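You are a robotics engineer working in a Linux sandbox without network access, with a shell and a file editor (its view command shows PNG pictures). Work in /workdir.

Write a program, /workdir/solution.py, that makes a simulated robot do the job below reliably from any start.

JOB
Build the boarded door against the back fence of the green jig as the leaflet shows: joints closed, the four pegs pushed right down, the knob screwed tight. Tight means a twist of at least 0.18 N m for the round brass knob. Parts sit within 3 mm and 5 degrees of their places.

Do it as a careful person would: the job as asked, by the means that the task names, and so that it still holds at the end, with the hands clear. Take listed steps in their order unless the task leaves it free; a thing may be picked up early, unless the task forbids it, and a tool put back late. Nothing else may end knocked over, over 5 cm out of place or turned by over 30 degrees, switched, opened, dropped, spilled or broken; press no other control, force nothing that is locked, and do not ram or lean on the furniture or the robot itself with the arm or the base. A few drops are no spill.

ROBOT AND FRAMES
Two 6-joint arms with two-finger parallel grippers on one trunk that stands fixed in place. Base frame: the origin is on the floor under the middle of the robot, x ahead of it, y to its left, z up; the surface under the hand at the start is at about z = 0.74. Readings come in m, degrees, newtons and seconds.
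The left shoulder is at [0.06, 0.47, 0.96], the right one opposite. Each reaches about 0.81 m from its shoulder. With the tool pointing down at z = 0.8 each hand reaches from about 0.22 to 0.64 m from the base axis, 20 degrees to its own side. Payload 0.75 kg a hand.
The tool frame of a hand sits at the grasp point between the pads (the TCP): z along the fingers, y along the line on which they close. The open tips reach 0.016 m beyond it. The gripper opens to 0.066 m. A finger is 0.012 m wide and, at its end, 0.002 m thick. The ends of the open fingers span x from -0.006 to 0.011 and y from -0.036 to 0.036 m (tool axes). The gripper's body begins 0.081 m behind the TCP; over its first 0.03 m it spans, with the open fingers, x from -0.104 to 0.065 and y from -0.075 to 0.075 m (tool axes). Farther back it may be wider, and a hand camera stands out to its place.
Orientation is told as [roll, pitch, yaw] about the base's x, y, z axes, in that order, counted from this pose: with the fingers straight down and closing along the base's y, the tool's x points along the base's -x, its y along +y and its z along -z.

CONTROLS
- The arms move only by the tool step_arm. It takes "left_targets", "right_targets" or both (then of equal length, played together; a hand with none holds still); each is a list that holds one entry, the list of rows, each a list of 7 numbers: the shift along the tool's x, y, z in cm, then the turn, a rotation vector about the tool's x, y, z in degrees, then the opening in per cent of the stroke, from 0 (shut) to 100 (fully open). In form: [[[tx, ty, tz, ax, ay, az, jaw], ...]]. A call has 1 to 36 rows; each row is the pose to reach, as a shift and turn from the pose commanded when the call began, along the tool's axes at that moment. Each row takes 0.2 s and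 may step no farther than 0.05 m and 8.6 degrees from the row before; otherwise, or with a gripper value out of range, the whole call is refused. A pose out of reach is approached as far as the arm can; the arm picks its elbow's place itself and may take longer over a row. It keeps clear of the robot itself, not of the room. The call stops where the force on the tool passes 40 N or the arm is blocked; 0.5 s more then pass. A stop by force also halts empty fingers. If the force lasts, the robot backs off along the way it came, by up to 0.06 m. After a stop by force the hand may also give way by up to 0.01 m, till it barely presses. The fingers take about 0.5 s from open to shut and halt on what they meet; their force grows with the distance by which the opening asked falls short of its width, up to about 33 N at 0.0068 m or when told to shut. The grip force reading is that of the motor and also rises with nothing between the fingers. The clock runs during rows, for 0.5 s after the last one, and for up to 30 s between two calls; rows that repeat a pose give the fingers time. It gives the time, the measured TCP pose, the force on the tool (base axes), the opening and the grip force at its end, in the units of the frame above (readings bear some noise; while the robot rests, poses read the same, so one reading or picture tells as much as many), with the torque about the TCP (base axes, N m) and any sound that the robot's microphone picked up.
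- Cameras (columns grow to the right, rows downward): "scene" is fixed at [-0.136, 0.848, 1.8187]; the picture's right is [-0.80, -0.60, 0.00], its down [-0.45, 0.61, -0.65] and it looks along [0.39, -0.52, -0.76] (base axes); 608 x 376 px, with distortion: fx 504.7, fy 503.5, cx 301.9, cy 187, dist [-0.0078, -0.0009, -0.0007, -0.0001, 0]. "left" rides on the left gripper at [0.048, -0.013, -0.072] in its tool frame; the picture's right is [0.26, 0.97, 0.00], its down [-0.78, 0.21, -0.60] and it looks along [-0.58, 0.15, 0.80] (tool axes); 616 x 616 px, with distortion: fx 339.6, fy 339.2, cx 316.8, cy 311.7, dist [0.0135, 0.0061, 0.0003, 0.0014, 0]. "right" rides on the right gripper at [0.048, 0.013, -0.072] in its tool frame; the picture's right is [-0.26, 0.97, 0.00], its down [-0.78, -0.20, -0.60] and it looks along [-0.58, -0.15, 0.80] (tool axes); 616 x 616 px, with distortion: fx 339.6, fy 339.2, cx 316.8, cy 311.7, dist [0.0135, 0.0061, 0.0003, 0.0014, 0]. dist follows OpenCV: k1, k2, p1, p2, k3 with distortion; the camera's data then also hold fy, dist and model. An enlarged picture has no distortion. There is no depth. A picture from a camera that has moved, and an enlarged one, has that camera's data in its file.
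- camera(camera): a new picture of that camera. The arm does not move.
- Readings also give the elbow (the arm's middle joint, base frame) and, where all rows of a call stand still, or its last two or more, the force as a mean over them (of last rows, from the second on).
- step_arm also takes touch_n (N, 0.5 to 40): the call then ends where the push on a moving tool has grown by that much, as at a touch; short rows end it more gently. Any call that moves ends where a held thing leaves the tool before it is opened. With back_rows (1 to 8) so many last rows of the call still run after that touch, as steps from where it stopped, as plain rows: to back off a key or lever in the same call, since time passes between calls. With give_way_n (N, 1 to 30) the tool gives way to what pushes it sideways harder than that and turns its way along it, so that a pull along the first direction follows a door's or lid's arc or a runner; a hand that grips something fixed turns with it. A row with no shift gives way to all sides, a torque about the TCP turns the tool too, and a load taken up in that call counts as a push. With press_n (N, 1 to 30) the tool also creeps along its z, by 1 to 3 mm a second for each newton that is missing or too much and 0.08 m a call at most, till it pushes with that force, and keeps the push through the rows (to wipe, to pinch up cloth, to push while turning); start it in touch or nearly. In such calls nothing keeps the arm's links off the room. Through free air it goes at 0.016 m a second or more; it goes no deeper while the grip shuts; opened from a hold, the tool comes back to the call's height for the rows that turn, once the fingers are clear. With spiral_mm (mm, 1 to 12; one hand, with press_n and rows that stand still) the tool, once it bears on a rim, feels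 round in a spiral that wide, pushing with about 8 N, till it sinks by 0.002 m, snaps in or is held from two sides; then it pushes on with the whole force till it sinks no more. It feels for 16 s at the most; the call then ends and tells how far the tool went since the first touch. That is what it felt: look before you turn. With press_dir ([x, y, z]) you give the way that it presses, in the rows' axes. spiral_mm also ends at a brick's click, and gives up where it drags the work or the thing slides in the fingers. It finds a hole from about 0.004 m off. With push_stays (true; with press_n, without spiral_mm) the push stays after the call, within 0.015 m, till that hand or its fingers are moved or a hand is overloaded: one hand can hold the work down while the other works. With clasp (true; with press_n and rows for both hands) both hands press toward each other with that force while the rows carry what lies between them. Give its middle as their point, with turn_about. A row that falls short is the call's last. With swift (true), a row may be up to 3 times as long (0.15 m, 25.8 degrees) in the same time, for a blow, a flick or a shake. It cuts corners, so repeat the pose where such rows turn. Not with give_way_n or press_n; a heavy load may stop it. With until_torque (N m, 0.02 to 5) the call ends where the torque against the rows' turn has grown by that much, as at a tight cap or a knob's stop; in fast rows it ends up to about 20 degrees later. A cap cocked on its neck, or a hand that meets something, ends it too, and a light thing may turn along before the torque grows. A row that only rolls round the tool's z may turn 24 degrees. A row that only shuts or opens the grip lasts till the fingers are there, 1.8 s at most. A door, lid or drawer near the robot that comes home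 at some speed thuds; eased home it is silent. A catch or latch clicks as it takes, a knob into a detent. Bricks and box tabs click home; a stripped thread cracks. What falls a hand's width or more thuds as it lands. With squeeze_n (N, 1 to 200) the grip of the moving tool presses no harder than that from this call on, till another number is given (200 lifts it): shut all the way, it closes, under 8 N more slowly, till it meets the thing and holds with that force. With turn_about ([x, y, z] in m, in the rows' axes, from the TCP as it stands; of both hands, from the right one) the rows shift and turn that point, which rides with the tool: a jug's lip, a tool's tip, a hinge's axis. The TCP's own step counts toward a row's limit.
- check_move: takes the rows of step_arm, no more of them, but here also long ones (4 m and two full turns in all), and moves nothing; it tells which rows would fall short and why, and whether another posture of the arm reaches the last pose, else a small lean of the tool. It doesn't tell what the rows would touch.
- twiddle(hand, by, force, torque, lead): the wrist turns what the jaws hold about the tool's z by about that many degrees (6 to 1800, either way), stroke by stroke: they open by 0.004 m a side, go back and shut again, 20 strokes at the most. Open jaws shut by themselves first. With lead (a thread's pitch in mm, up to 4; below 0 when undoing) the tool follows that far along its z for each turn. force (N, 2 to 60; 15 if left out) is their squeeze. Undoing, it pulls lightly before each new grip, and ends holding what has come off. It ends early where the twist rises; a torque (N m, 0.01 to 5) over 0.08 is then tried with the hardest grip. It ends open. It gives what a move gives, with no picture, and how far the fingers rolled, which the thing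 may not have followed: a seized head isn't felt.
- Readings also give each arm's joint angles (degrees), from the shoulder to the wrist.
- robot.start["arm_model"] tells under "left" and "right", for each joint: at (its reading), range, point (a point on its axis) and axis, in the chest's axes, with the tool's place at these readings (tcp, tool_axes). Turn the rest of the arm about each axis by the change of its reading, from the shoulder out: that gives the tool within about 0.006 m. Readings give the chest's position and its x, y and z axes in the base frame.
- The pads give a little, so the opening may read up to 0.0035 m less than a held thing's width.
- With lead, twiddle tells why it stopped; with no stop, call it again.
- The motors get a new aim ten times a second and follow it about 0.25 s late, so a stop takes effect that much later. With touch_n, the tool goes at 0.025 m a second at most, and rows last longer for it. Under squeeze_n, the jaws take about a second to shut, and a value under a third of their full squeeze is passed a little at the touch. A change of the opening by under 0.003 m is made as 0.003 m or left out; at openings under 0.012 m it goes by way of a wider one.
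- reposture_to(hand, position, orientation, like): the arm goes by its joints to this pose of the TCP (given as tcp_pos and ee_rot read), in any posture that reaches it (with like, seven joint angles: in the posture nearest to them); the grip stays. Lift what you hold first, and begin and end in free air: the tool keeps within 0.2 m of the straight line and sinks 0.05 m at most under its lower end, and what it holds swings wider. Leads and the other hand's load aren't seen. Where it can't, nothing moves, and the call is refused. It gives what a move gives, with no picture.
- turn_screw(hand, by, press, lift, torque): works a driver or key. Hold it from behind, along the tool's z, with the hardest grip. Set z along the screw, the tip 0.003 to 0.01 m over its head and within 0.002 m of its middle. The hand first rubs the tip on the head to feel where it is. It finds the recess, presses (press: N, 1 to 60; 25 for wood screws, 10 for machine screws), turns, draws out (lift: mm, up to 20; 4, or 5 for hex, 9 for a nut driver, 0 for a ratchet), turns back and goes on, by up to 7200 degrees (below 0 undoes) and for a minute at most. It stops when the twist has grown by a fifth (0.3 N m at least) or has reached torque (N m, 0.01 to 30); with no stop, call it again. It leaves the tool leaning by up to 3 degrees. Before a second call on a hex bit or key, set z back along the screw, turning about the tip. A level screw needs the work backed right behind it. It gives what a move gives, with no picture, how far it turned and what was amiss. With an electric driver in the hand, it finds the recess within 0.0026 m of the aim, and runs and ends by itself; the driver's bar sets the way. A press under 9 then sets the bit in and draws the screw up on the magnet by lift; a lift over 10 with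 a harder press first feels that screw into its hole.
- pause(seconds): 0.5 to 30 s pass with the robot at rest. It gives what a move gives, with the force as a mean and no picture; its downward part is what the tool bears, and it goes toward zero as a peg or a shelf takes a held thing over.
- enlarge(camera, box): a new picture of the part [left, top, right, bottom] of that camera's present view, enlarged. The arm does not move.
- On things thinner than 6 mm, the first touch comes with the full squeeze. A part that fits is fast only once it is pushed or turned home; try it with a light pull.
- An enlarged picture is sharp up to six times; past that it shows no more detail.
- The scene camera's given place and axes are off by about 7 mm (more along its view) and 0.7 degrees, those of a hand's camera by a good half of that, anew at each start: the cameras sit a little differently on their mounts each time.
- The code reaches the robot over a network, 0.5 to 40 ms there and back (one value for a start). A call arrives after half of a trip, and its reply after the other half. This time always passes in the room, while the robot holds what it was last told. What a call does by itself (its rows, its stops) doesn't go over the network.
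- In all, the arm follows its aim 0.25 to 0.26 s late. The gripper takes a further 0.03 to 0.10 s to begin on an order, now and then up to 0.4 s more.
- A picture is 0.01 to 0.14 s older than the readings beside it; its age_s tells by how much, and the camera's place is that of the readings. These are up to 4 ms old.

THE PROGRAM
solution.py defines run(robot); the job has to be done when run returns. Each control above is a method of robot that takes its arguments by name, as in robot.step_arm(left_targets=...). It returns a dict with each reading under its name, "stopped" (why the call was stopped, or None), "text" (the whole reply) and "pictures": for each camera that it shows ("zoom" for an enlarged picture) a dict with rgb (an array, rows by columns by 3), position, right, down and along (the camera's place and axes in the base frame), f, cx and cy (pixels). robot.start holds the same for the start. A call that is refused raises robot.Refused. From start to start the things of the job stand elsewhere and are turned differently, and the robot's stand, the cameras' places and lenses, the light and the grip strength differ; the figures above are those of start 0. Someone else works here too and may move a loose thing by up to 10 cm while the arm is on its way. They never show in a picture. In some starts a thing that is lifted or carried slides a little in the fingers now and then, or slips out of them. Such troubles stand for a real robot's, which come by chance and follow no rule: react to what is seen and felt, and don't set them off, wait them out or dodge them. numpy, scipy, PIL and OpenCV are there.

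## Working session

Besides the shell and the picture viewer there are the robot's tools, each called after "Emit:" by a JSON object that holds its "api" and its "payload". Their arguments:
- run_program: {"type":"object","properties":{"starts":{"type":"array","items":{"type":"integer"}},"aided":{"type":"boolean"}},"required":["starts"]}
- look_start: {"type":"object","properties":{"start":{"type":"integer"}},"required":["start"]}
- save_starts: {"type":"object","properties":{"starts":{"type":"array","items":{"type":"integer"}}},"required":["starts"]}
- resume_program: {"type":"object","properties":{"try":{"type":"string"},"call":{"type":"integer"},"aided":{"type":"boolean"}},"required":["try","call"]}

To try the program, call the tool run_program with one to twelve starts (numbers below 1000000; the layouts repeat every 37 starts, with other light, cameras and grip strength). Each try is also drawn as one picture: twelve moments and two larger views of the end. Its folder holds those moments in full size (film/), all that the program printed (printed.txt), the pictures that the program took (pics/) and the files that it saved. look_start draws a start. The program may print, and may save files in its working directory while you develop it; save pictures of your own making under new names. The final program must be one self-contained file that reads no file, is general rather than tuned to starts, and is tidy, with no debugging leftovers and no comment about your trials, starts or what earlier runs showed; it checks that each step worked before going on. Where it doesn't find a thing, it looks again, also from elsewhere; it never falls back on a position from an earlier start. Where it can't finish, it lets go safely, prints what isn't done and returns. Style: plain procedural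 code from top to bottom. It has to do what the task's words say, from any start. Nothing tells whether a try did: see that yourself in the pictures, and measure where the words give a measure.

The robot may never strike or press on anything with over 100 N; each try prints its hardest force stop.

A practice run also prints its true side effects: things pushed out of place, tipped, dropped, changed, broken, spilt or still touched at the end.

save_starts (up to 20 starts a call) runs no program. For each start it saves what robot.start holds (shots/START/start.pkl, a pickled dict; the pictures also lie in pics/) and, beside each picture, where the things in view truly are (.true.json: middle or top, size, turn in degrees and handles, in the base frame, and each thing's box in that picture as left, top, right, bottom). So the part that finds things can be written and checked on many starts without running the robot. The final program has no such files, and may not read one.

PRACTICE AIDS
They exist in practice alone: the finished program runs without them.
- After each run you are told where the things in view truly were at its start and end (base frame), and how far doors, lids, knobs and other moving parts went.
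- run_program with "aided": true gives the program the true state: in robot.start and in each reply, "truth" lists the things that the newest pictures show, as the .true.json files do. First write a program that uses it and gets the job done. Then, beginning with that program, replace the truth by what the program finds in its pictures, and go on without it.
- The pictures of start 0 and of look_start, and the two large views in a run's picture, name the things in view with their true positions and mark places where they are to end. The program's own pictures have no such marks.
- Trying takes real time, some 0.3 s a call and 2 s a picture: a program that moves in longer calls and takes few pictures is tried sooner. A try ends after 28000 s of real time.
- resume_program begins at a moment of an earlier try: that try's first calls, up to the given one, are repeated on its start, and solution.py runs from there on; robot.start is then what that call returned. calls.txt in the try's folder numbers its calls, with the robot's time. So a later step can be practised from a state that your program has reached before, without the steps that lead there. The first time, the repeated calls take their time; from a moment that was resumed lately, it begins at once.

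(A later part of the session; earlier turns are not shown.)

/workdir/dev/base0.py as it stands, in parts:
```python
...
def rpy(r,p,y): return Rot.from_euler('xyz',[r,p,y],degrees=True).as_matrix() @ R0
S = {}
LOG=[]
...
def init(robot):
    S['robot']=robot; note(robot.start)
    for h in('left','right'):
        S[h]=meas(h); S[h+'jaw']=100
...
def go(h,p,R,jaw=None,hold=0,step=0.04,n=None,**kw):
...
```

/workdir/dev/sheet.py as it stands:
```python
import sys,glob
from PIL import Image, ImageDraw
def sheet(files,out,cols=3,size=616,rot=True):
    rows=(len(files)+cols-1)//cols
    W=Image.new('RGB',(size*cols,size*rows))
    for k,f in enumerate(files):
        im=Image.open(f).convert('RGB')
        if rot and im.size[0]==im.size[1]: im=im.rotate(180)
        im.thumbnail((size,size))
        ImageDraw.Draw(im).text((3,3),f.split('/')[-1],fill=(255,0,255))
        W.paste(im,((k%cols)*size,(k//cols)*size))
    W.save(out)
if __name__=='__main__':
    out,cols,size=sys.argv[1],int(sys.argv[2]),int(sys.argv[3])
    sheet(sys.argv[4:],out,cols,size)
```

View /workdir/pics/a.png

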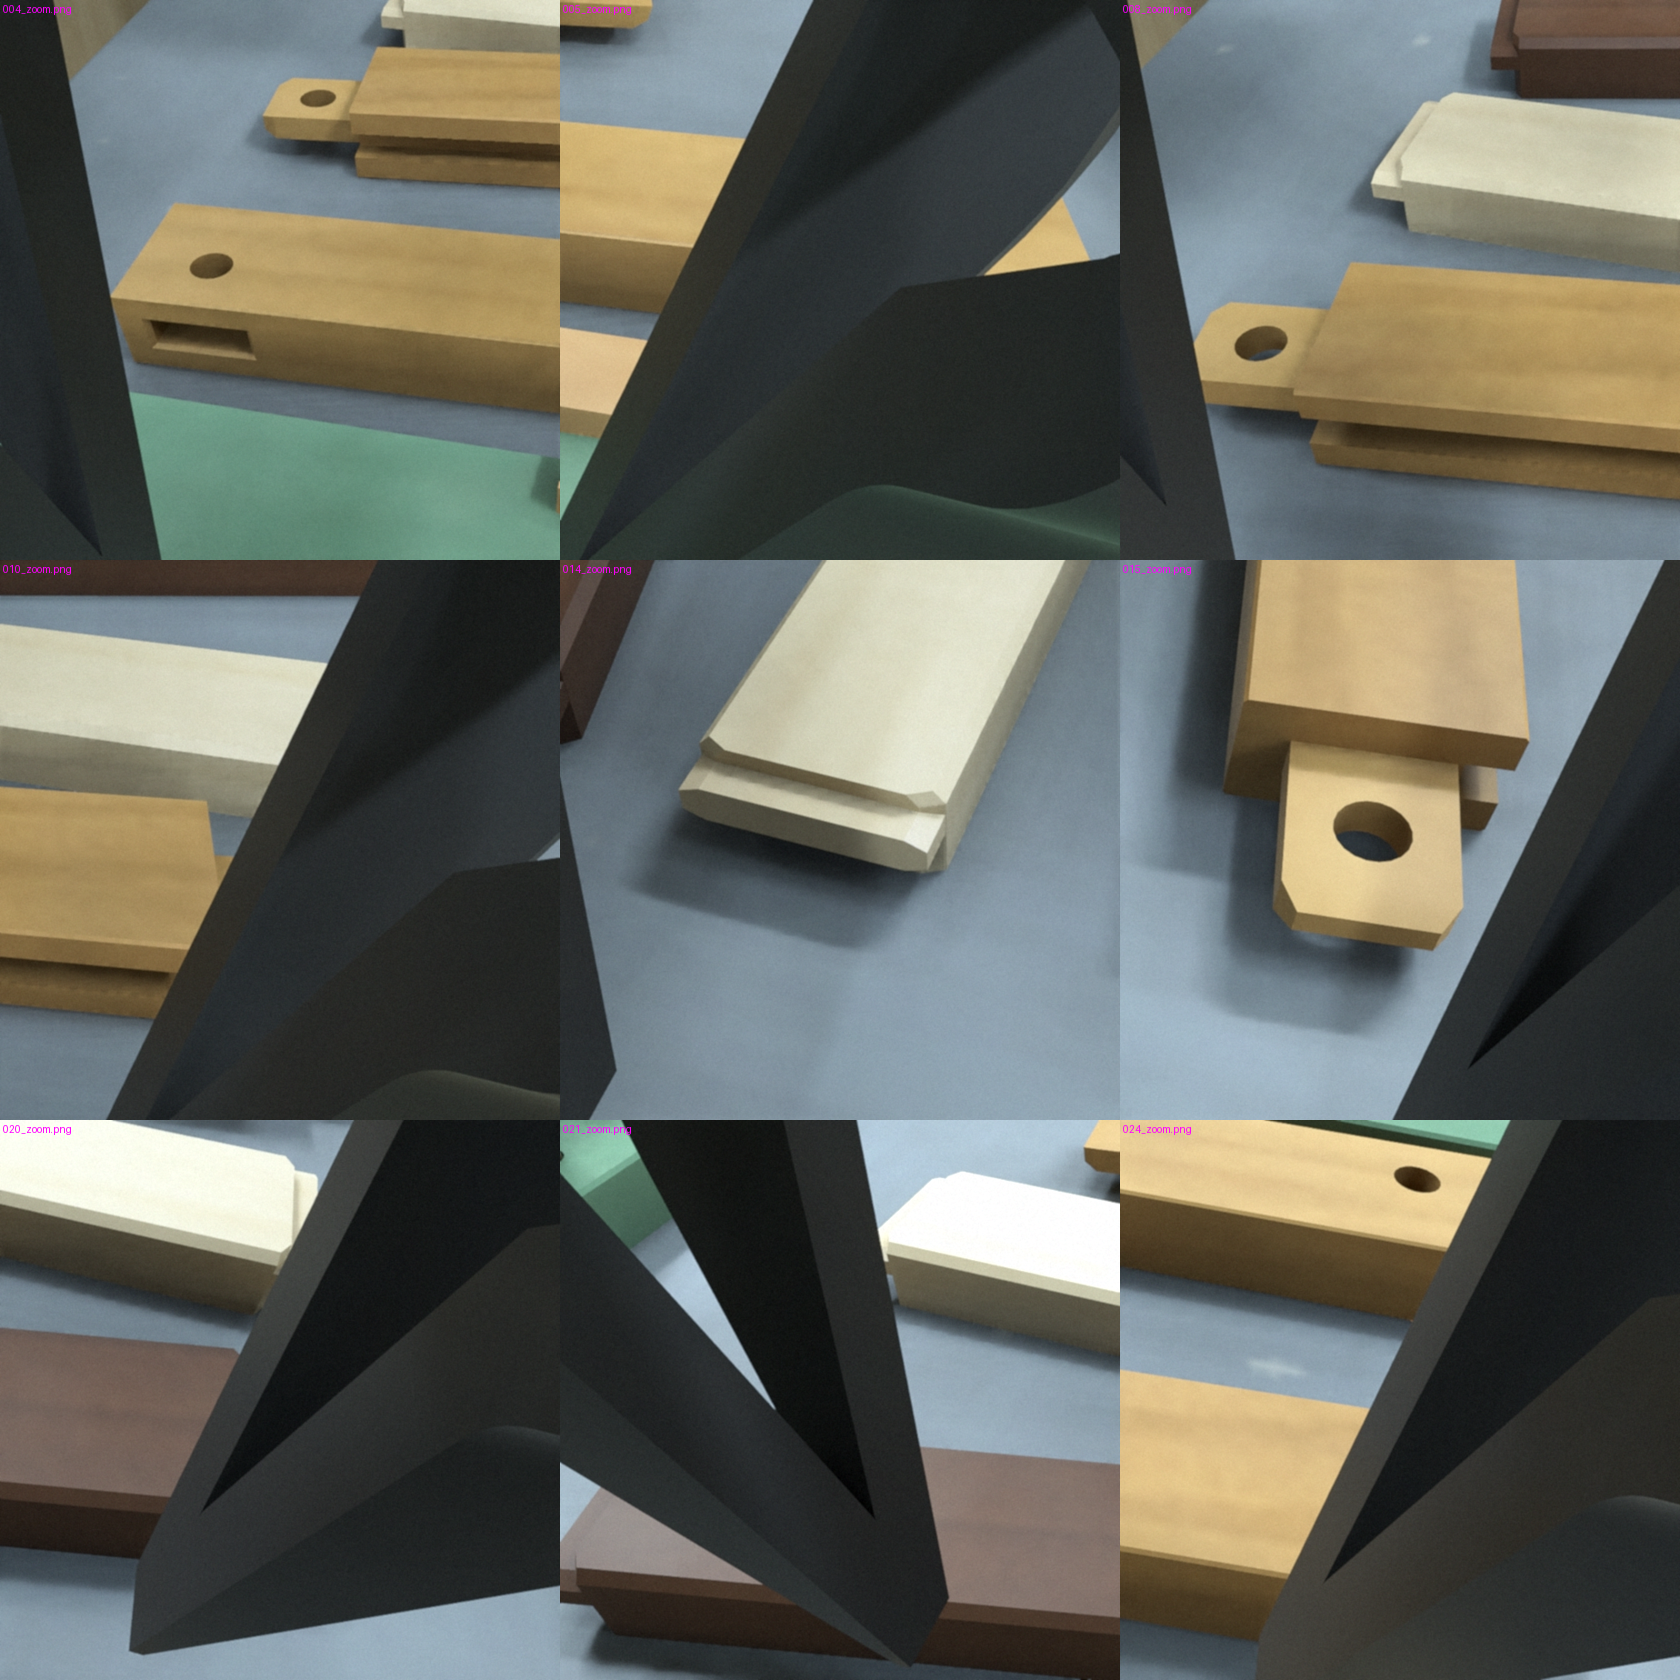

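View /workdir/pics/b.png

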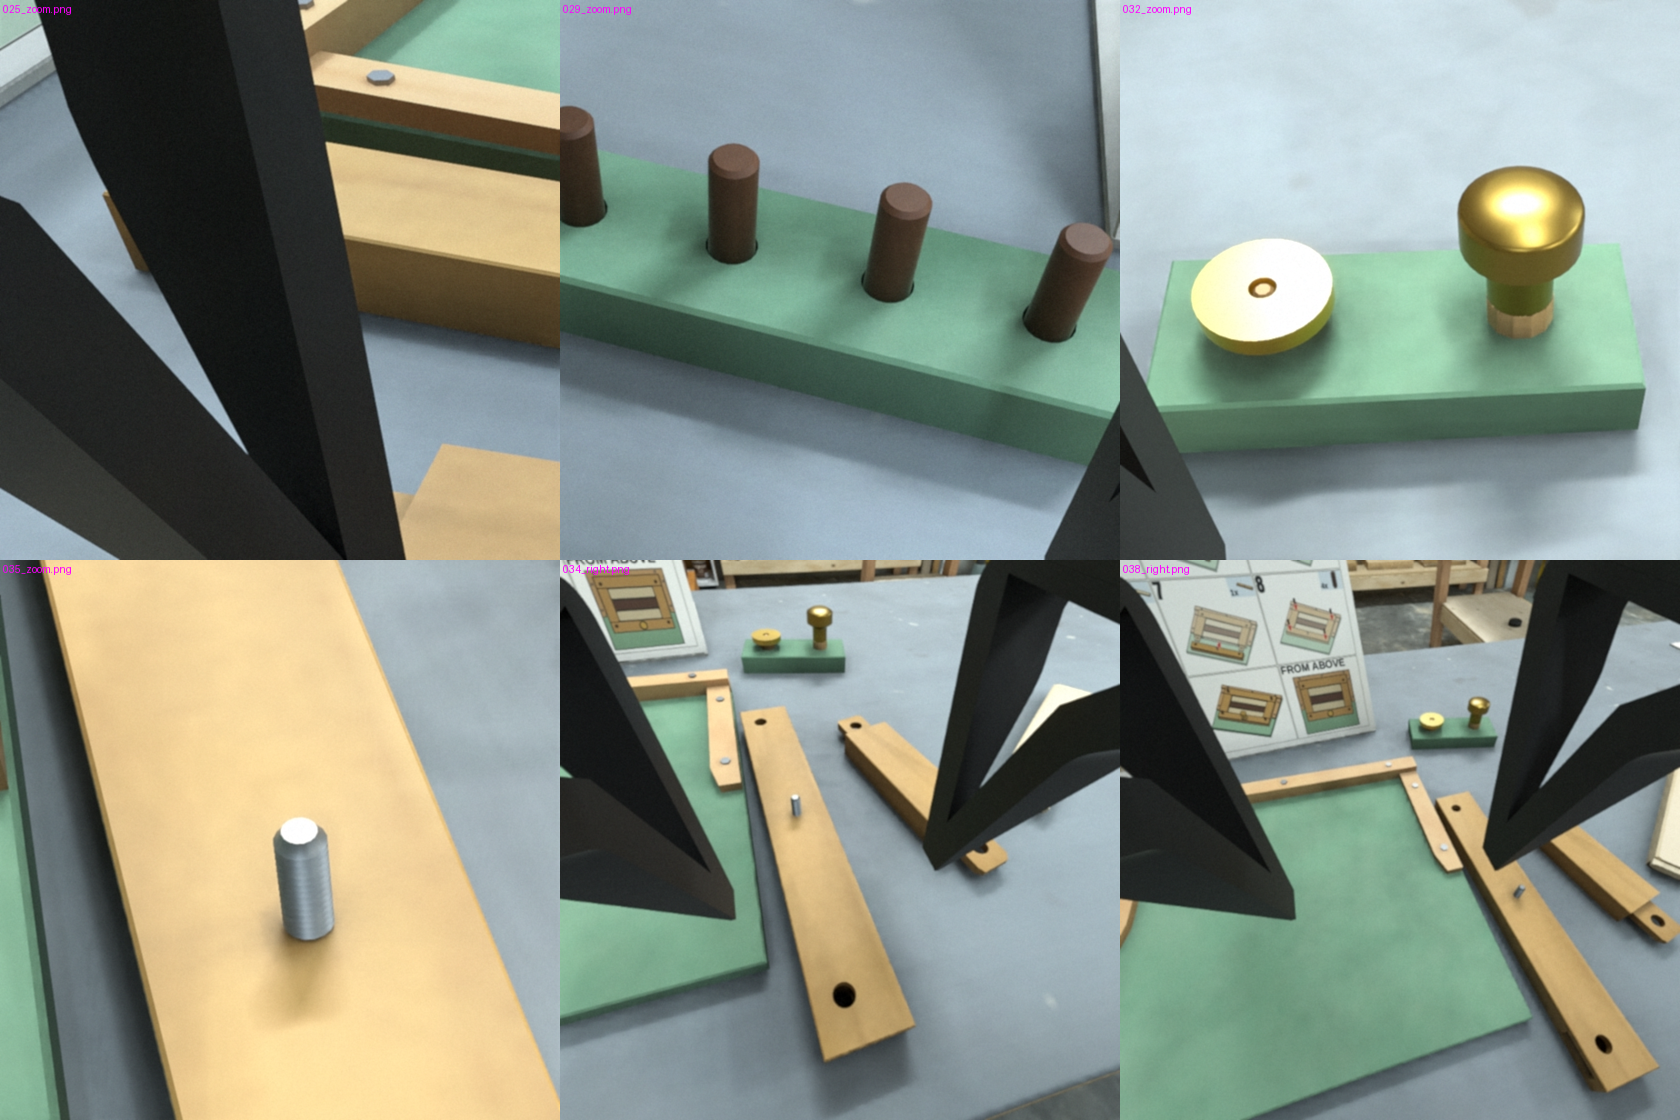

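```bash
cd /workdir; cat > dev/kin0.py <<'EOF'
L1=np.hypot(0.3,0.05955); A1=np.arctan2(0.05955,0.3); L2=0.3; L3=0.1997
def rx(a): c,s=np.cos(a),np.sin(a); return np.array([[1,0,0],[0,c,-s],[0,s,c]])
def ry(a): c,s=np.cos(a),np.sin(a); return np.array([[c,0,s],[0,1,0],[-s,0,c]])
def rz(a): c,s=np.cos(a),np.sin(a); return np.array([[c,-s,0],[s,c,0],[0,0,1]])
SH={'left':np.array([0.06,0.47,0.96]),'right':np.array([0.06,-0.47,0.96])}
def fk(h,q):
    # own convention: q0 azimuth, q1 upper arm from vertical, q2 elbow, q3 roll, q4 pitch, q5 roll; z along the link
    R=rz(q[0])@ry(q[1]); e=SH[h]+R@np.array([0.05955,0,0.3])
    R=R@ry(q[2]); w=e+L2*R[:,2]
    R=R@rz(q[3])@ry(q[4])@rz(q[5])
    return w+L3*R[:,2],R
def ik(h,p,R,ref=None):
    w=np.array(p)-L3*R[:,2]-SH[h]
    q0=np.arctan2(w[1],w[0]); r=np.hypot(w[0],w[1]); d=np.hypot(r,w[2])
    if d>L1+L2: return None
    a=np.arccos((L1*L1+d*d-L2*L2)/(2*L1*d)); b=np.arccos((L1*L1+L2*L2-d*d)/(2*L1*L2))
    q1=np.arctan2(r,w[2])-a-A1; q2=np.pi-b+A1
    M=(rz(q0)@ry(q1+q2)).T@R
    q4=np.arccos(np.clip(M[2,2],-1,1)); q3=np.arctan2(M[1,2],M[0,2]); q5=np.arctan2(M[2,1],-M[2,0])
    return np.array([q0,q1,q2,q3,q4,q5])
CAMP={'left':np.array([0.048,-0.013,-0.072]),'right':np.array([0.048,0.013,-0.072])}
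def camR(h):
    s=1 if h=='left' else -1
    M=np.array([[0.26*s,0.97,0],[-0.78,0.21*s,-0.6],[-0.58,0.15*s,0.8]]).T
    u,_,v=np.linalg.svd(M); return u@v
EOF
cat > dev/e2.py <<'EOF'
def logged(h,p,R,tag,**kw):
    r=go(h,p,R,**kw)
    LOG.append(dict(h=h,tag=tag,p=np.array(p),R=R,r={k:v for k,v in r.items() if k!='pictures'}))
def pic(h):
    r=S['robot'].camera(camera=h)
    LOG.append(dict(h=h,tag='pic',pic=r['pictures'][h],r={k:v for k,v in S['last'].items() if k!='pictures'}))
def run(robot):
    init(robot)
    rng=np.random.default_rng(1)
    for h,s in (('left',1),('right',-1)):
        if h=='right': go('left',[0.3,0.45,1.0],rpy(0,0,0))
        else: go('right',[0.3,-0.45,1.0],rpy(0,0,0))
        for p,o in [([0.42,0.15,1.0],(0,30,0)),([0.40,0.25,1.0],(0,20,-20)),([0.40,0.1,0.92],(0,10,0)),([0.40,0.1,0.92],(0,0,-45)),([0.45,0.2,0.92],(0,0,-90)),([0.45,0.2,0.88],(-30,0,-90)),([0.42,0.1,0.88],(0,-20,0)),([0.42,0.1,0.88],(-20,-20,-45)),([0.38,0.3,0.95],(0,10,0)),([0.38,0.3,0.90],(0,0,30)),([0.45,0.1,0.92],(0,0,70)),([0.35,0.05,0.85],(0,0,0)),([0.45,0.15,0.85],(0,0,0))]:
            p=np.array(p)*[1,s,1]; R=rpy(o[0]*s,o[1],o[2]*s)
            q=ik(h,p,R)
            if q is None or q[2]<0.35: print('skip',p,o); continue
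            logged(h,p,R,'pose'); pic(h)
        p=np.array([0.42,0.2*s,0.85]); R=rpy(0,0,0)
        logged(h,p,R,'pose')
        q=ik(h,p,R)
        if h=='left':
          for j in range(6):
            for d in [0.3,0.6,1.0,1.5,2.5,2.2,1.9,1.5,1.0,0]:
                qq=q.copy(); qq[j]+=np.radians(d)
                logged(h,*fk(h,qq),'j%d'%j)
    pickle.dump(LOG,open('log.pkl','wb'))
EOF
cat dev/base0.py dev/kin0.py dev/e2.py > solution.py; python3 -c "
exec(open('solution.py').read())
for h,p,o in (('left',[0.3357, 0.1128, 1.0472],[1.0, 0.8, -0.1]),('right',[0.3834, -0.1624, 0.9835],[-0.9, 1.0, 0.3])):
    q=ik(h,p,rpy(*o)); print(np.degrees(q), fk(h,q)[0])
"
```

```text
[-5.23289757e+01  1.95837428e+01  6.57961600e+01 -1.98841093e-02
  9.59005435e+01 -5.22238172e+01] [0.3357 0.1128 1.0472]
[4.35523855e+01 1.89734201e+01 7.89190747e+01 2.98071705e-02
 8.34525120e+01 4.32407847e+01] [ 0.3834 -0.1624  0.9835]
```

Emit:
{"api": "run_program", "payload": {"starts": [0]}}

```text
start 0: the program ran to its end; ended at 98 s after 116 calls; force stops 0; side effects: none; picture: runs/004_start0/film.png
truly, at the start (base frame, m): plain stile middle [0.47, 0.273, 0.75], turned 2.0 degrees; studded stile middle [0.416, -0.109, 0.758], turned 3.0 degrees; door rail middle [0.427, 0.367, 0.75], turned -85.0 degrees; door rail middle [0.439, -0.198, 0.75], turned -76.0 degrees; pale door board middle [0.45, 0.437, 0.748], turned -2.0 degrees; dark door board middle [0.456, 0.523, 0.748], turned 10.0 degrees; pale door board middle [0.461, -0.344, 0.748], turned 129.0 degrees; walnut peg middle [0.635, 0.482, 0.764], turned -92.0 degrees; walnut peg middle [0.634, 0.448, 0.764], turned -92.0 degrees; walnut peg middle [0.633, 0.414, 0.764], turned -92.0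 degrees; walnut peg middle [0.632, 0.38, 0.764], turned -92.0 degrees; brass knob rose middle [0.677, -0.125, 0.768], turned -101.0 degrees; round brass knob middle [0.665, -0.183, 0.781], turned -101.0 degrees; knob block middle [0.671, -0.154, 0.755], turned -101.0 degrees
truly, at the end (base frame, m): plain stile middle [0.47, 0.273, 0.75], turned 2.0 degrees; studded stile middle [0.416, -0.109, 0.758], turned 3.0 degrees; door rail middle [0.427, 0.367, 0.75], turned -85.0 degrees; door rail middle [0.439, -0.198, 0.75], turned -76.0 degrees; pale door board middle [0.45, 0.437, 0.748], turned -2.0 degrees; dark door board middle [0.456, 0.523, 0.748], turned 10.0 degrees; pale door board middle [0.461, -0.344, 0.748], turned 129.0 degrees; walnut peg middle [0.635, 0.482, 0.764], turned -92.0 degrees; walnut peg middle [0.634, 0.448, 0.764], turned -92.0 degrees; walnut peg middle [0.633, 0.414, 0.764], turned -92.0 degrees; walnut peg middle [0.632, 0.38, 0.764], turned -92.0 degrees; brass knob rose middle [0.677, -0.125, 0.768], turned -101.0 degrees; round brass knob middle [0.665, -0.183, 0.781], turned -101.0 degrees; knob block middle [0.671, -0.154, 0.755], turned -101.0 degrees; peg block middle [0.634, 0.431, 0.749], turned -92.0 degrees; short lattice strip middle [0.465, -0.614, 0.758], turned 0.0 degrees
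s
left cmd [0.42 0.2  0.85] err mm [-0.4 -1.  -3.2] rot [-0.2  0.3 -0.1] F [1.1, -0.2, -0.9] M [-0.04, -0.01, 0.0] op 0.0661 None [] 0.6s
left cmd [0.42 0.2  0.85] err mm [-0.5 -1.  -3.1] rot [-0.2  0.3 -0.2] F [1.9, 0.0, -1.2] M [-0.08, -0.08, -0.04] op 0.0661 None [] 0.6s
left cmd [0.42 0.2  0.85] err mm [-0.7 -1.  -3.2] rot [-0.1  0.4 -0.4] F [1.4, -1.1, -1.5] M [-0.05, 0.0, -0.08] op 0.0661 None [] 0.7s
left cmd [0.3  0.45 1.  ] err mm [ 2.3 -1.5 -2.2] rot [-0.8 -0.2 -0.2] F [3.8, -0.5, 1.2] M [0.02, -0.07, 0.06] op 0.0661 None [] 2.0s
right cmd [ 0.42 -0.15  1.  ] err mm [ 0.1 -2.8  0.5] rot [-0.2 -0.1 -0.2] F [-7.9, -6.4, -2.6] M [-0.01, -0.02, 0.07] op 0.0661 None [] 2.6s
right cmd [ 0.4  -0.25  1.  ] err mm [ 1.5  3.6 -4.1] rot [-0.1  0.4 -0.1] F [6.2, 4.2, 1.3] M [0.01, 0.0, -0.08] op 0.0661 None [] 1.1s
right cmd [ 0.4  -0.1   0.92] err mm [-0.9 -1.7  0.9] rot [-0.2  0.4  0.3] F [-6.7, -7.4, -1.8] M [-0.05, 0.03, 0.06] op 0.0661 None [] 1.4s
right cmd [ 0.4  -0.1   0.92] err mm [ 2.9 -0.2 -7.5] rot [-0.8  0.6 -0.7] F [7.5, 6.5, -0.1] M [-0.03, 0.07, -0.07] op 0.0661 None [] 1.2s
right cmd [ 0.45 -0.2   0.92] err mm [ 0.6  2.6 -6.1] rot [-0.5  0.6 -0.1] F [7.1, 4.7, -0.1] M [-0.03, 0.06, -0.06] op 0.0661 None [] 1.6s
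right cmd [ 0.45 -0.2   0.88] err mm [-1.6  1.1  1.4] rot [ 0.  -0.2  0.1] F [-8.6, -3.9, 0.2] M [-0.03, -0.04, -0.05] op 0.0661 None [] 1.0s
right cmd [ 0.42 -0.1   0.88] err mm [-1.2 -2.7  0.4] rot [-0.2  0.1  0.1] F [-4.6, -6.0, -0.4] M [0.06, 0.02, 0.06] op 0.0661 None [] 2.2s
right cmd [ 0.42 -0.1   0.88] err mm [-2.  -1.1  0.6] rot [-0.2  0.1 -0.1] F [-4.7, -3.6, 0.7] M [-0.01, 0.0, -0.04] op 0.0661 None [] 1.7s
right cmd [ 0.38 -0.3   0.95] err mm [ 0.8  3.5 -3.3] rot [0.5 0.2 0.7] F [5.6, 1.7, -0.1] M [0.07, -0.07, 0.06] op 0.0661 None [] 1.6s
right cmd [ 0.38 -0.3   0.9 ] err mm [ 1.9 -0.3 -0.9] rot [0.3 0.4 0.1] F [5.0, 2.5, 0.2] M [-0.01, 0.06, 0.05] op 0.0661 None [] 1.6s
right cmd [ 0.45 -0.1   0.92] err mm [-0.9 -1.8  0.5] rot [-0.   0.1  0.4] F [-6.3, -5.1, -1.4] M [0.01, 0.02, 0.03] op 0.0661 None [] 1.3s
right cmd [ 0.35 -0.05  0.85] err mm [ 2.6 -1.  -4.8] rot [-0.5  0.2 -0.8] F [4.9, 6.7, -2.2] M [-0.01, 0.04, -0.05] op 0.0661 None [] 2.0s
right cmd [ 0.45 -0.15  0.85] err mm [-0.7 -1.7 -7.6] rot [-0.5  0.7 -0.4] F [0.9, 0.8, -1.9] M [0.06, -0.06, -0.02] op 0.0661 None [] 1.2s
right cmd [ 0.42 -0.2   0.85] err mm [ 0.4  3.1 -4.9] rot [-0.2  0.6  0. ] F [5.8, 4.6, -2.4] M [-0.05, -0.03, -0.07] op 0.0661 None [] 1.1s
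```

```bash
cd /workdir; cat > dev/a2.py <<'EOF'
exec(open('dev/base0.py').read()); exec(open('dev/kin0.py').read())
np.set_printoptions(precision=2,suppress=True,linewidth=160)
L=pickle.load(open('runs/004_start0/log.pkl','rb'))
prev=None;lt=None
for e in L:
    if e['tag']=='pic': continue
    h=e['h']; r=e['r']
    qc=np.degrees(ik(h,e['p'],e['R'])); qm=np.degrees(ik(h,r[h+'_tcp_pos'],rpy(*r[h+'_ee_rot'])))
    if e['tag']=='pose':
        print(h[0],qc.round(0),'dir',np.sign(qc-prev).astype(int) if prev is not None else '', 'err',qm-qc); q0=qc
    else:
        j=int(e['tag'][1])
        if lt!=j: print(); print('joint',j,end=' ')
        lt=j; print('%.1f:%.2f'%(qc[j]-q0[j],qm[j]-q0[j]),end='  ')
    prev=qm
EOF
python3 dev/a2.py;  python3 dev/sheet.py pics/a.png 5 360 $(ls runs/004_start0/pics/*left.png runs/004_start0/pics/*right.png| grep -v 000_ | head -25)
```

```text
l [-35.  50.  28. -21. 126. -44.] dir  err [ 0.04 -0.93  1.8   0.3  -1.44  0.11]
l [-31.  23.  72.  -4. 105. -11.] dir [ 1 -1  1  1 -1  1] err [-0.11  1.28 -0.89 -0.54  0.32 -0.31]
l [-45.  38.  61.  -7.  89. -44.] dir [-1  1 -1 -1 -1 -1] err [ 0.22 -0.22  0.18 -0.2   0.4   0.61]
l [-47.  32.  70.   0.  78.  -2.] dir [-1 -1  1  1 -1  1] err [ 0.28  1.3  -0.82 -0.15  0.32 -0.59]
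l [-35.  26.  80.   0.  74.  55.] dir [ 1 -1  1  1 -1  1] err [-0.23  1.13 -0.43 -0.25 -0.01 -0.36]
l [-29.  49.  52. -14. 105.  61.] dir [ 1  1 -1 -1  1  1] err [-0.29 -0.48  0.57 -0.01 -0.33 -0.01]
l [-52.  29.  85.  19.  54. -62.] dir [-1 -1  1  1 -1 -1] err [ 0.1  -0.36  0.33 -0.36 -0.09  0.31]
l [-37.  28.  91. -30.  49.  29.] dir [ 1 -1  1 -1 -1  1] err [-0.3  -0.42  0.36  0.13  0.05 -0.32]
l [-26.  10.  99.  -4.  80. -24.] dir [ 1 -1  1  1  1 -1] err [-0.13  0.84 -0.41 -0.79 -0.33  0.93]
l [-28.   8. 112.   0.  60. -58.] dir [-1 -1  1  1 -1 -1] err [ 0.43  0.69 -0.48 -1.    0.11  1.03]
l [ -43.   40.   56.    0.   84. -113.] dir [-1  1 -1  1  1 -1] err [ 0.22 -0.39  0.5  -0.36 -0.04  0.36]
l [-55.  38.  74.   0.  68. -55.] dir [-1 -1  1  1 -1  1] err [ 0.17  1.01 -0.59  0.04  0.17 -0.34]
l [-39.  37.  76.   0.  67. -39.] dir [ 1 -1  1 -1 -1  1] err [-0.04  0.49  0.63 -0.2  -0.1  -0.16]
l [-37.  27.  93.   0.  60. -37.] dir [ 1 -1  1  1 -1  1] err [-0.18  1.25 -0.99 -0.39  0.36  0.11]

joint 0 0.3:-0.08  0.6:0.27  1.0:0.59  1.5:1.04  2.5:2.18  2.2:2.18  1.9:2.18  1.5:1.93  1.0:1.34  0.0:0.10  
joint 1 0.3:0.77  0.6:0.72  1.0:0.80  1.5:0.87  2.5:2.04  2.2:2.10  1.9:2.10  1.5:2.06  1.0:1.88  0.0:1.13  
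joint 2 0.3:-0.14  0.6:0.17  1.0:0.68  1.5:0.94  2.5:2.02  2.2:2.17  1.9:2.15  1.5:1.66  1.0:1.29  -0.0:0.47  
joint 3 0.3:-0.39  0.6:-0.18  1.0:0.17  1.5:0.75  2.5:1.66  2.2:1.66  1.9:1.73  1.5:1.07  1.0:0.65  0.0:-0.09  
joint 4 0.3:0.30  0.6:0.77  1.0:1.19  1.5:1.44  2.5:2.34  2.2:2.48  1.9:1.73  1.5:1.66  1.0:1.06  0.0:0.44  
joint 5 0.3:0.38  0.6:0.67  1.0:0.83  1.5:1.62  2.5:2.15  2.2:2.21  1.9:2.21  1.5:1.81  1.0:1.41  0.0:0.57  r [ 35.  50.  28.  21. 126.  44.] dir [ 1  1 -1  1  1  1] err [-0.21 -0.92  1.62 -0.4  -0.62 -0.35]
r [ 31.  23.  72.   4. 105.  11.] dir [-1 -1  1 -1 -1 -1] err [ 0.23  1.03 -0.76  0.19  0.1   0.34]
r [45. 38. 61.  7. 89. 44.] dir [ 1  1 -1  1 -1  1] err [-0.1  -0.08  0.02  0.08  0.54 -0.39]
r [47. 32. 70.  0. 78.  2.] dir [ 1 -1  1 -1 -1 -1] err [-0.2   1.5  -1.11 -0.15  0.62  0.53]
r [ 35.  26.  80.   0.  74. -55.] dir [-1 -1  1  1 -1 -1] err [ 0.24  1.25 -0.86 -0.07  0.38  0.36]
r [ 29.  49.  52.  14. 105. -61.] dir [-1  1 -1  1  1 -1] err [ 0.22 -0.46  0.54 -0.05 -0.28  0.08]
r [ 52.  29.  85. -19.  54.  62.] dir [ 1 -1  1 -1 -1  1] err [-0.09 -0.45  0.66 -0.   -0.07 -0.21]
r [ 37.  28.  91.  30.  49. -29.] dir [-1 -1  1  1 -1 -1] err [ 0.11 -0.4   0.48 -0.24 -0.05  0.37]
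r [26. 10. 99.  4. 80. 24.] dir [-1 -1  1 -1  1  1] err [ 0.2   0.63 -0.18  0.46 -0.42 -0.71]
r [ 28.   8. 112.   0.  60.  58.] dir [ 1 -1  1 -1 -1  1] err [-0.44  0.45 -0.42  0.55  0.16 -0.81]
r [ 43.  40.  56.   0.  84. 113.] dir [ 1  1 -1 -1  1  1] err [-0.09 -0.43  0.68  0.04 -0.16 -0.49]
r [55. 38. 74.  0. 68. 55.] dir [ 1 -1  1 -1 -1 -1] err [-0.26  0.87 -0.61 -0.12  0.26  0.59]
r [39. 37. 76.  0. 67. 39.] dir [-1 -1  1  1 -1 -1] err [-0.12  0.88 -0.03  0.07  0.01  0.25]
r [37. 27. 93.  0. 60. 37.] dir [-1 -1  1 -1 -1 -1] err [ 0.19  1.17 -0.95  0.23  0.38  0.08]
```

View /workdir/pics/a.png

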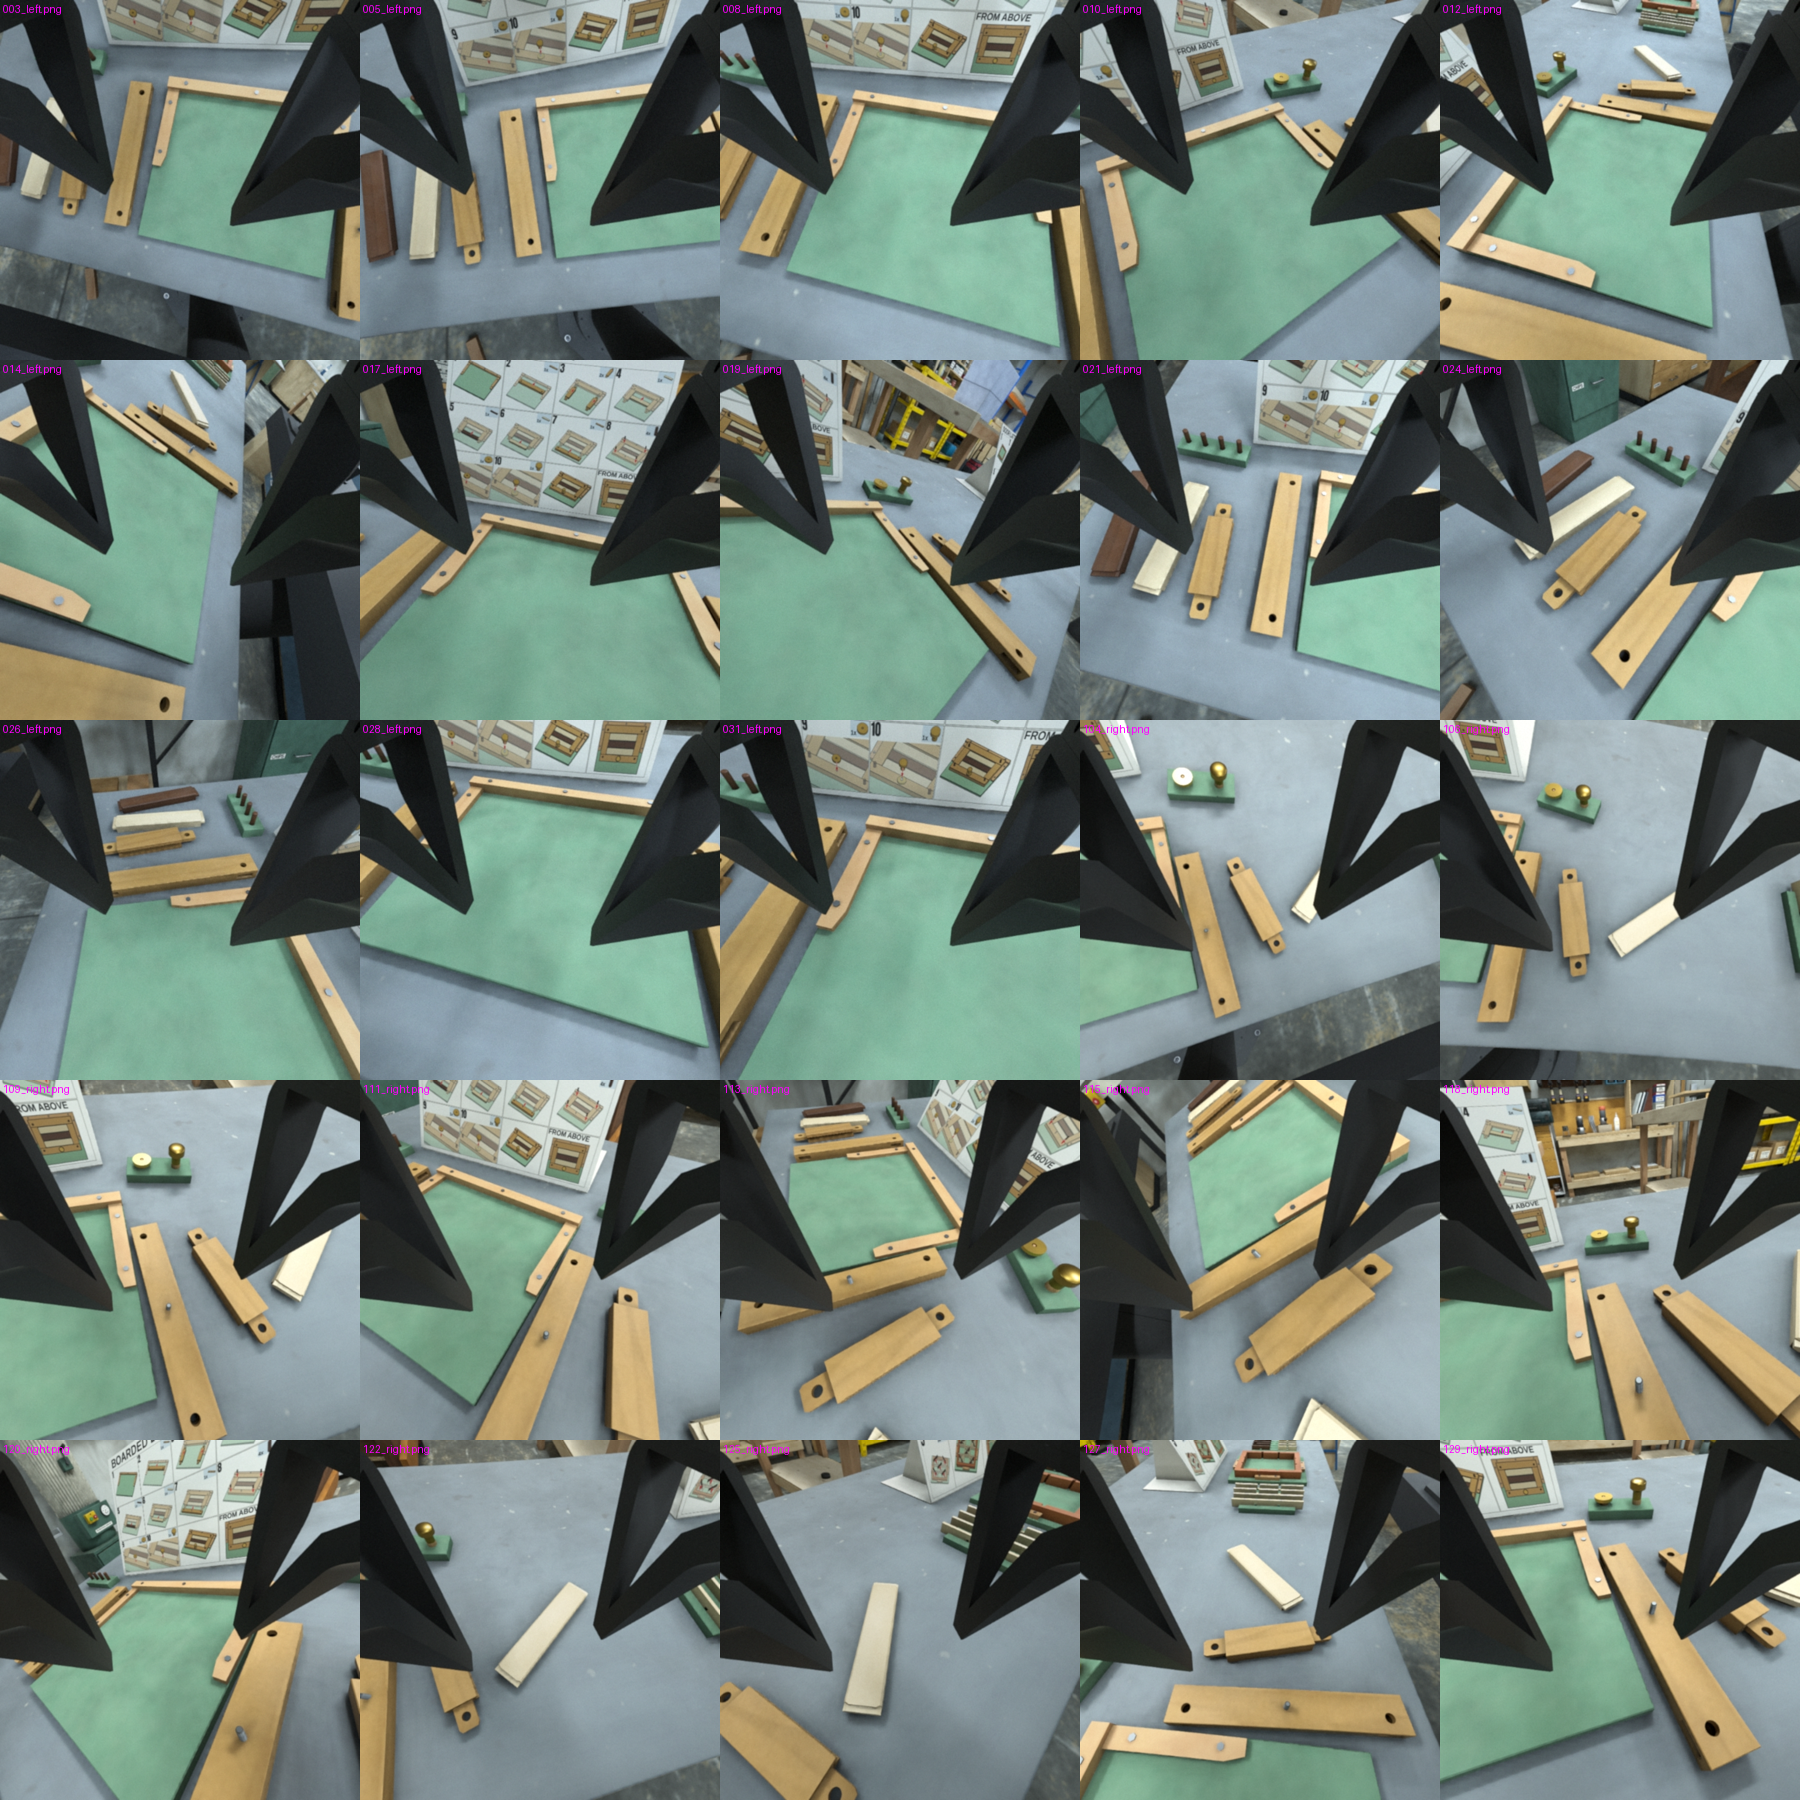

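```bash
cd /workdir; cat > dev/vis0.py <<'EOF'
import cv2
def pose(x,y,z,yaw):
    T=np.eye(4); T[:3,:3]=rz(yaw); T[:3,3]=x,y,z; return T
def rect(x0,x1,y0,y1): return [(x0,y0),(x1,y0),(x1,y1),(x0,y1)]
def prism(poly,z0,z1):
    P=np.array(poly,float); E=np.roll(P,-1,0)-P
    n=np.c_[E[:,1],-E[:,0],np.zeros(len(P))]; n/=np.linalg.norm(n,axis=1)[:,None]
    d=(n[:,:2]*P).sum(1)
    if (n[:,:2]@P.mean(0)-d).max()>0: n,d=-n,-d
    return np.r_[n,[[0,0,1],[0,0,-1]]],np.r_[d,z1,-z0]
def loop(poly,z,closed=True):
    n=len(poly); return [((*poly[i],z),(*poly[(i+1)%n],z)) for i in range(n if closed else n-1)]
def ring(x,y,r,n=16): return [(x+r*np.cos(a),y+r*np.sin(a)) for a in np.arange(n)*2*np.pi/n]
def uprights(poly,z0,z1): return [((*p,z0),(*p,z1)) for p in poly]
def model(solids,segs,circles=(),counts=None):
    P=[];T=[];C=[]
    for i,(a,b) in enumerate(segs):
        a,b=np.array(a,float),np.array(b,float); l=np.linalg.norm(b-a); n=max(1,int(l/3)) if counts is None else counts[i]
        C.append(n); P.append(a+(b-a)*((np.arange(n)+.5)/n)[:,None]); T.append(np.tile((b-a)/l,(n,1)))
    for x,y,z,r in circles:
        a=np.arange(16)*np.pi/8
        P.append(np.c_[x+r*np.cos(a),y+r*np.sin(a),z+0*a]); T.append(np.c_[-np.sin(a),np.cos(a),0*a])
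    return dict(solids=[(n,d/1e3) for n,d in solids],pts=np.vstack(P)/1e3,tans=np.vstack(T),counts=C,segs=segs)
G=dict(hx=110,hy=0,hr=5.3,mw=13,mh=5,tw=12,th=3.5,ty=75,tr=5.5,gh=3.5,gd=7,rb=60,bb=90,bz0=7,bz1=13,bc=2,
       jt=8,jfront=-280,jback=20,jw=151,fw=131,fo=151,fl=-125,fc=-105,fcw=137,sh=12,bh=20,bt=20,bw=151,sx0=-15,sx1=-100,sy=141,by=120)
def stile(g=G,c=None):
    b=rect(-130,130,-20,20); s=loop(b,20)+loop(b,0)+uprights(b,0,20)
    for x in(-g['hx'],g['hx']):
        m=rect(x-g['mw'],x+g['mw'],10-g['mh'],10+g['mh']); s+=[((m[i][0],-20,m[i][1]),(m[i-1][0],-20,m[i-1][1])) for i in range(4)]
    return model([prism(b,0,20)],s,[(x,g['hy'],20,g['hr']) for x in(-g['hx'],g['hx'])],c)
def rail(g=G,c=None):
    L=g['rb']; b=rect(-20,20,-L,L); z0,z1=10-g['gh'],10+g['gh']
    s=loop(b,20)+loop(b,0)+uprights([b[0],b[3]],0,20)+uprights(b[1:3],0,z0)+uprights(b[1:3],z1,20)+[((20,-L,z),(20,L,z)) for z in(z0,z1)]
    so=[prism(b,0,20)]; w=g['tw']
    for e in(-1,1):
        t=[(-w,e*L),(-w,e*87),(-w+3,e*90),(w-3,e*90),(w,e*87),(w,e*L)]
        so.append(prism(t,10-g['th'],10+g['th'])); s+=loop(t,10+g['th'])+loop(t,10-g['th'],False)
    return model(so,s,[(0,e*g['ty'],10+g['th'],g['tr']) for e in(-1,1)],c)
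def board(g=G,c=None):
    L=g['bb'];k=g['bc']; b=rect(-L,L,-20,20); t=rect(-96,96,-20,20)
    s=loop(b,0)+uprights(b,0,16-k)+[((-L,e*20,16-k),(L,e*20,16-k)) for e in(-1,1)]+loop(rect(-L,L,-20+k,20-k),16)
    s+=[((e*96,-17,z),(e*96,17,z)) for e in(-1,1) for z in(g['bz0'],g['bz1'])]
    return model([prism(b,0,16-k),prism(rect(-L,L,-20+k,20-k),0,16),prism(t,g['bz0'],g['bz1'])],s,[],c)
def jig(g=G,c=None):
    z=g['jt']; p=rect(g['jfront'],g['jback'],-g['jw'],g['jw']); f=rect(0,g['bt'],-g['bw'],g['bw'])
    so=[prism(p,0,z),prism(f,z,z+g['bh'])]
    s=loop(p,z)+loop(p,0)+loop(f,z+g['bh'])+[((0,-g['fw'],z),(0,g['fw'],z))]+uprights(f,z,z+g['bh'])
    ci=[]
    for e in(-1,1):
        q=[(0,e*g['fw']),(g['fc'],e*g['fw']),(g['fl'],e*g['fcw']),(g['fl'],e*g['fo']),(0,e*g['fo'])]
        so.append(prism(q,z,z+g['sh'])); s+=loop(q,z+g['sh'],False)+loop(q[:4],z,False)+uprights(q[2:4],z,z+g['sh'])
    return model(so,s,ci,c)
def campose(c):
    T=np.eye(4); M=np.c_[c['right'],c['down'],c['along']]; u,_,v=np.linalg.svd(M); T[:3,:3]=u@v; T[:3,3]=c['position']; return T
def project(c,X):
    x=X[...,0]/X[...,2]; y=X[...,1]/X[...,2]
    if 'dist' in c:
        k1,k2,p1,p2,_=c['dist']; r=x*x+y*y; k=1+k1*r+k2*r*r
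        x,y=x*k+2*p1*x*y+p2*(r+2*x*x),y*k+p1*(r+2*y*y)+2*p2*x*y
    return np.stack([c['f']*x+c['cx'],c.get('fy',c['f'])*y+c['cy']],-1)
def xf(T,P): return P@T[:3,:3].T+T[:3,3]
def inv(T):
    I=np.eye(4); I[:3,:3]=T[:3,:3].T; I[:3,3]=-T[:3,:3].T@T[:3,3]; return I
def hidden(eye,P,objs):
    hid=np.zeros(len(P),bool)
    for m,T in objs:
        I=inv(T); o=xf(I,eye); D=xf(I,P)-o
        for n,d in m['solids']:
            num=d-0.0002-n@o; den=D@n.T
            with np.errstate(divide='ignore',invalid='ignore'): t=num/den
            lo=np.where(den<0,t,0).max(1); hi=np.where(den>0,t,1).min(1)
            hid|=(np.maximum(lo,0)<np.minimum(hi,1))
    return hid
def fingermask(rgb):
    v=cv2.GaussianBlur(rgb,(0,0),1).astype(np.float32); mx=v.max(2)
    dark=((mx<62)&(mx-v.min(2)<16)).astype(np.uint8)
    dark=cv2.morphologyEx(dark,cv2.MORPH_OPEN,np.ones((7,7)))
    n,lab,st,_=cv2.connectedComponentsWithStats(dark)
    m=np.isin(lab,[i for i in range(1,n) if st[i,4]>3000]).astype(np.uint8)
    return cv2.dilate(m,np.ones((9,9)))>0
def overlay(c,Tc,objs,scale=2,col=(255,0,255)):
    im=cv2.resize(c['rgb'],None,fx=scale,fy=scale,interpolation=cv2.INTER_CUBIC)
    for m,T in objs:
        P=xf(T,m['pts']); P=P[~hidden(Tc[:3,3],P,objs)]; X=xf(inv(Tc),P); X=X[X[:,2]>0.02]
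        for u,v in (project(c,X)+.5)*scale-.5:
            if 0<u<im.shape[1] and 0<v<im.shape[0]: cv2.circle(im,(int(u*16),int(v*16)),12,col,-1,cv2.LINE_AA,4)
    return im
EOF
cat > dev/a3.py <<'EOF'
for f in('base0','kin0','vis0'): exec(open(f'dev/{f}.py').read())
from PIL import Image
L=[e for e in pickle.load(open('runs/004_start0/log.pkl','rb')) if e['tag']=='pic']
d=np.radians
objs=[(stile(),pose(.47,.273,.74,d(2))),(stile(),pose(.416,-.109,.74,d(3))),(rail(),pose(.427,.367,.74,d(-85))),(rail(),pose(.439,-.198,.74,d(-76))),(board(),pose(.45,.437,.74,d(-2))),(board(),pose(.456,.523,.74,d(10))),(board(),pose(.461,-.344,.74,d(129))),(jig(),pose(.59,.085,.74,d(2)))]
ims=[overlay(L[i]['pic'],campose(L[i]['pic']),objs,1.4)[::-1,::-1] for i in(0,3,8,17)]
Image.fromarray(np.vstack([np.hstack(ims[:2]),np.hstack(ims[2:])])).save('pics/a.png')
EOF
python3 dev/a3.py
```

```text
(no output)
```

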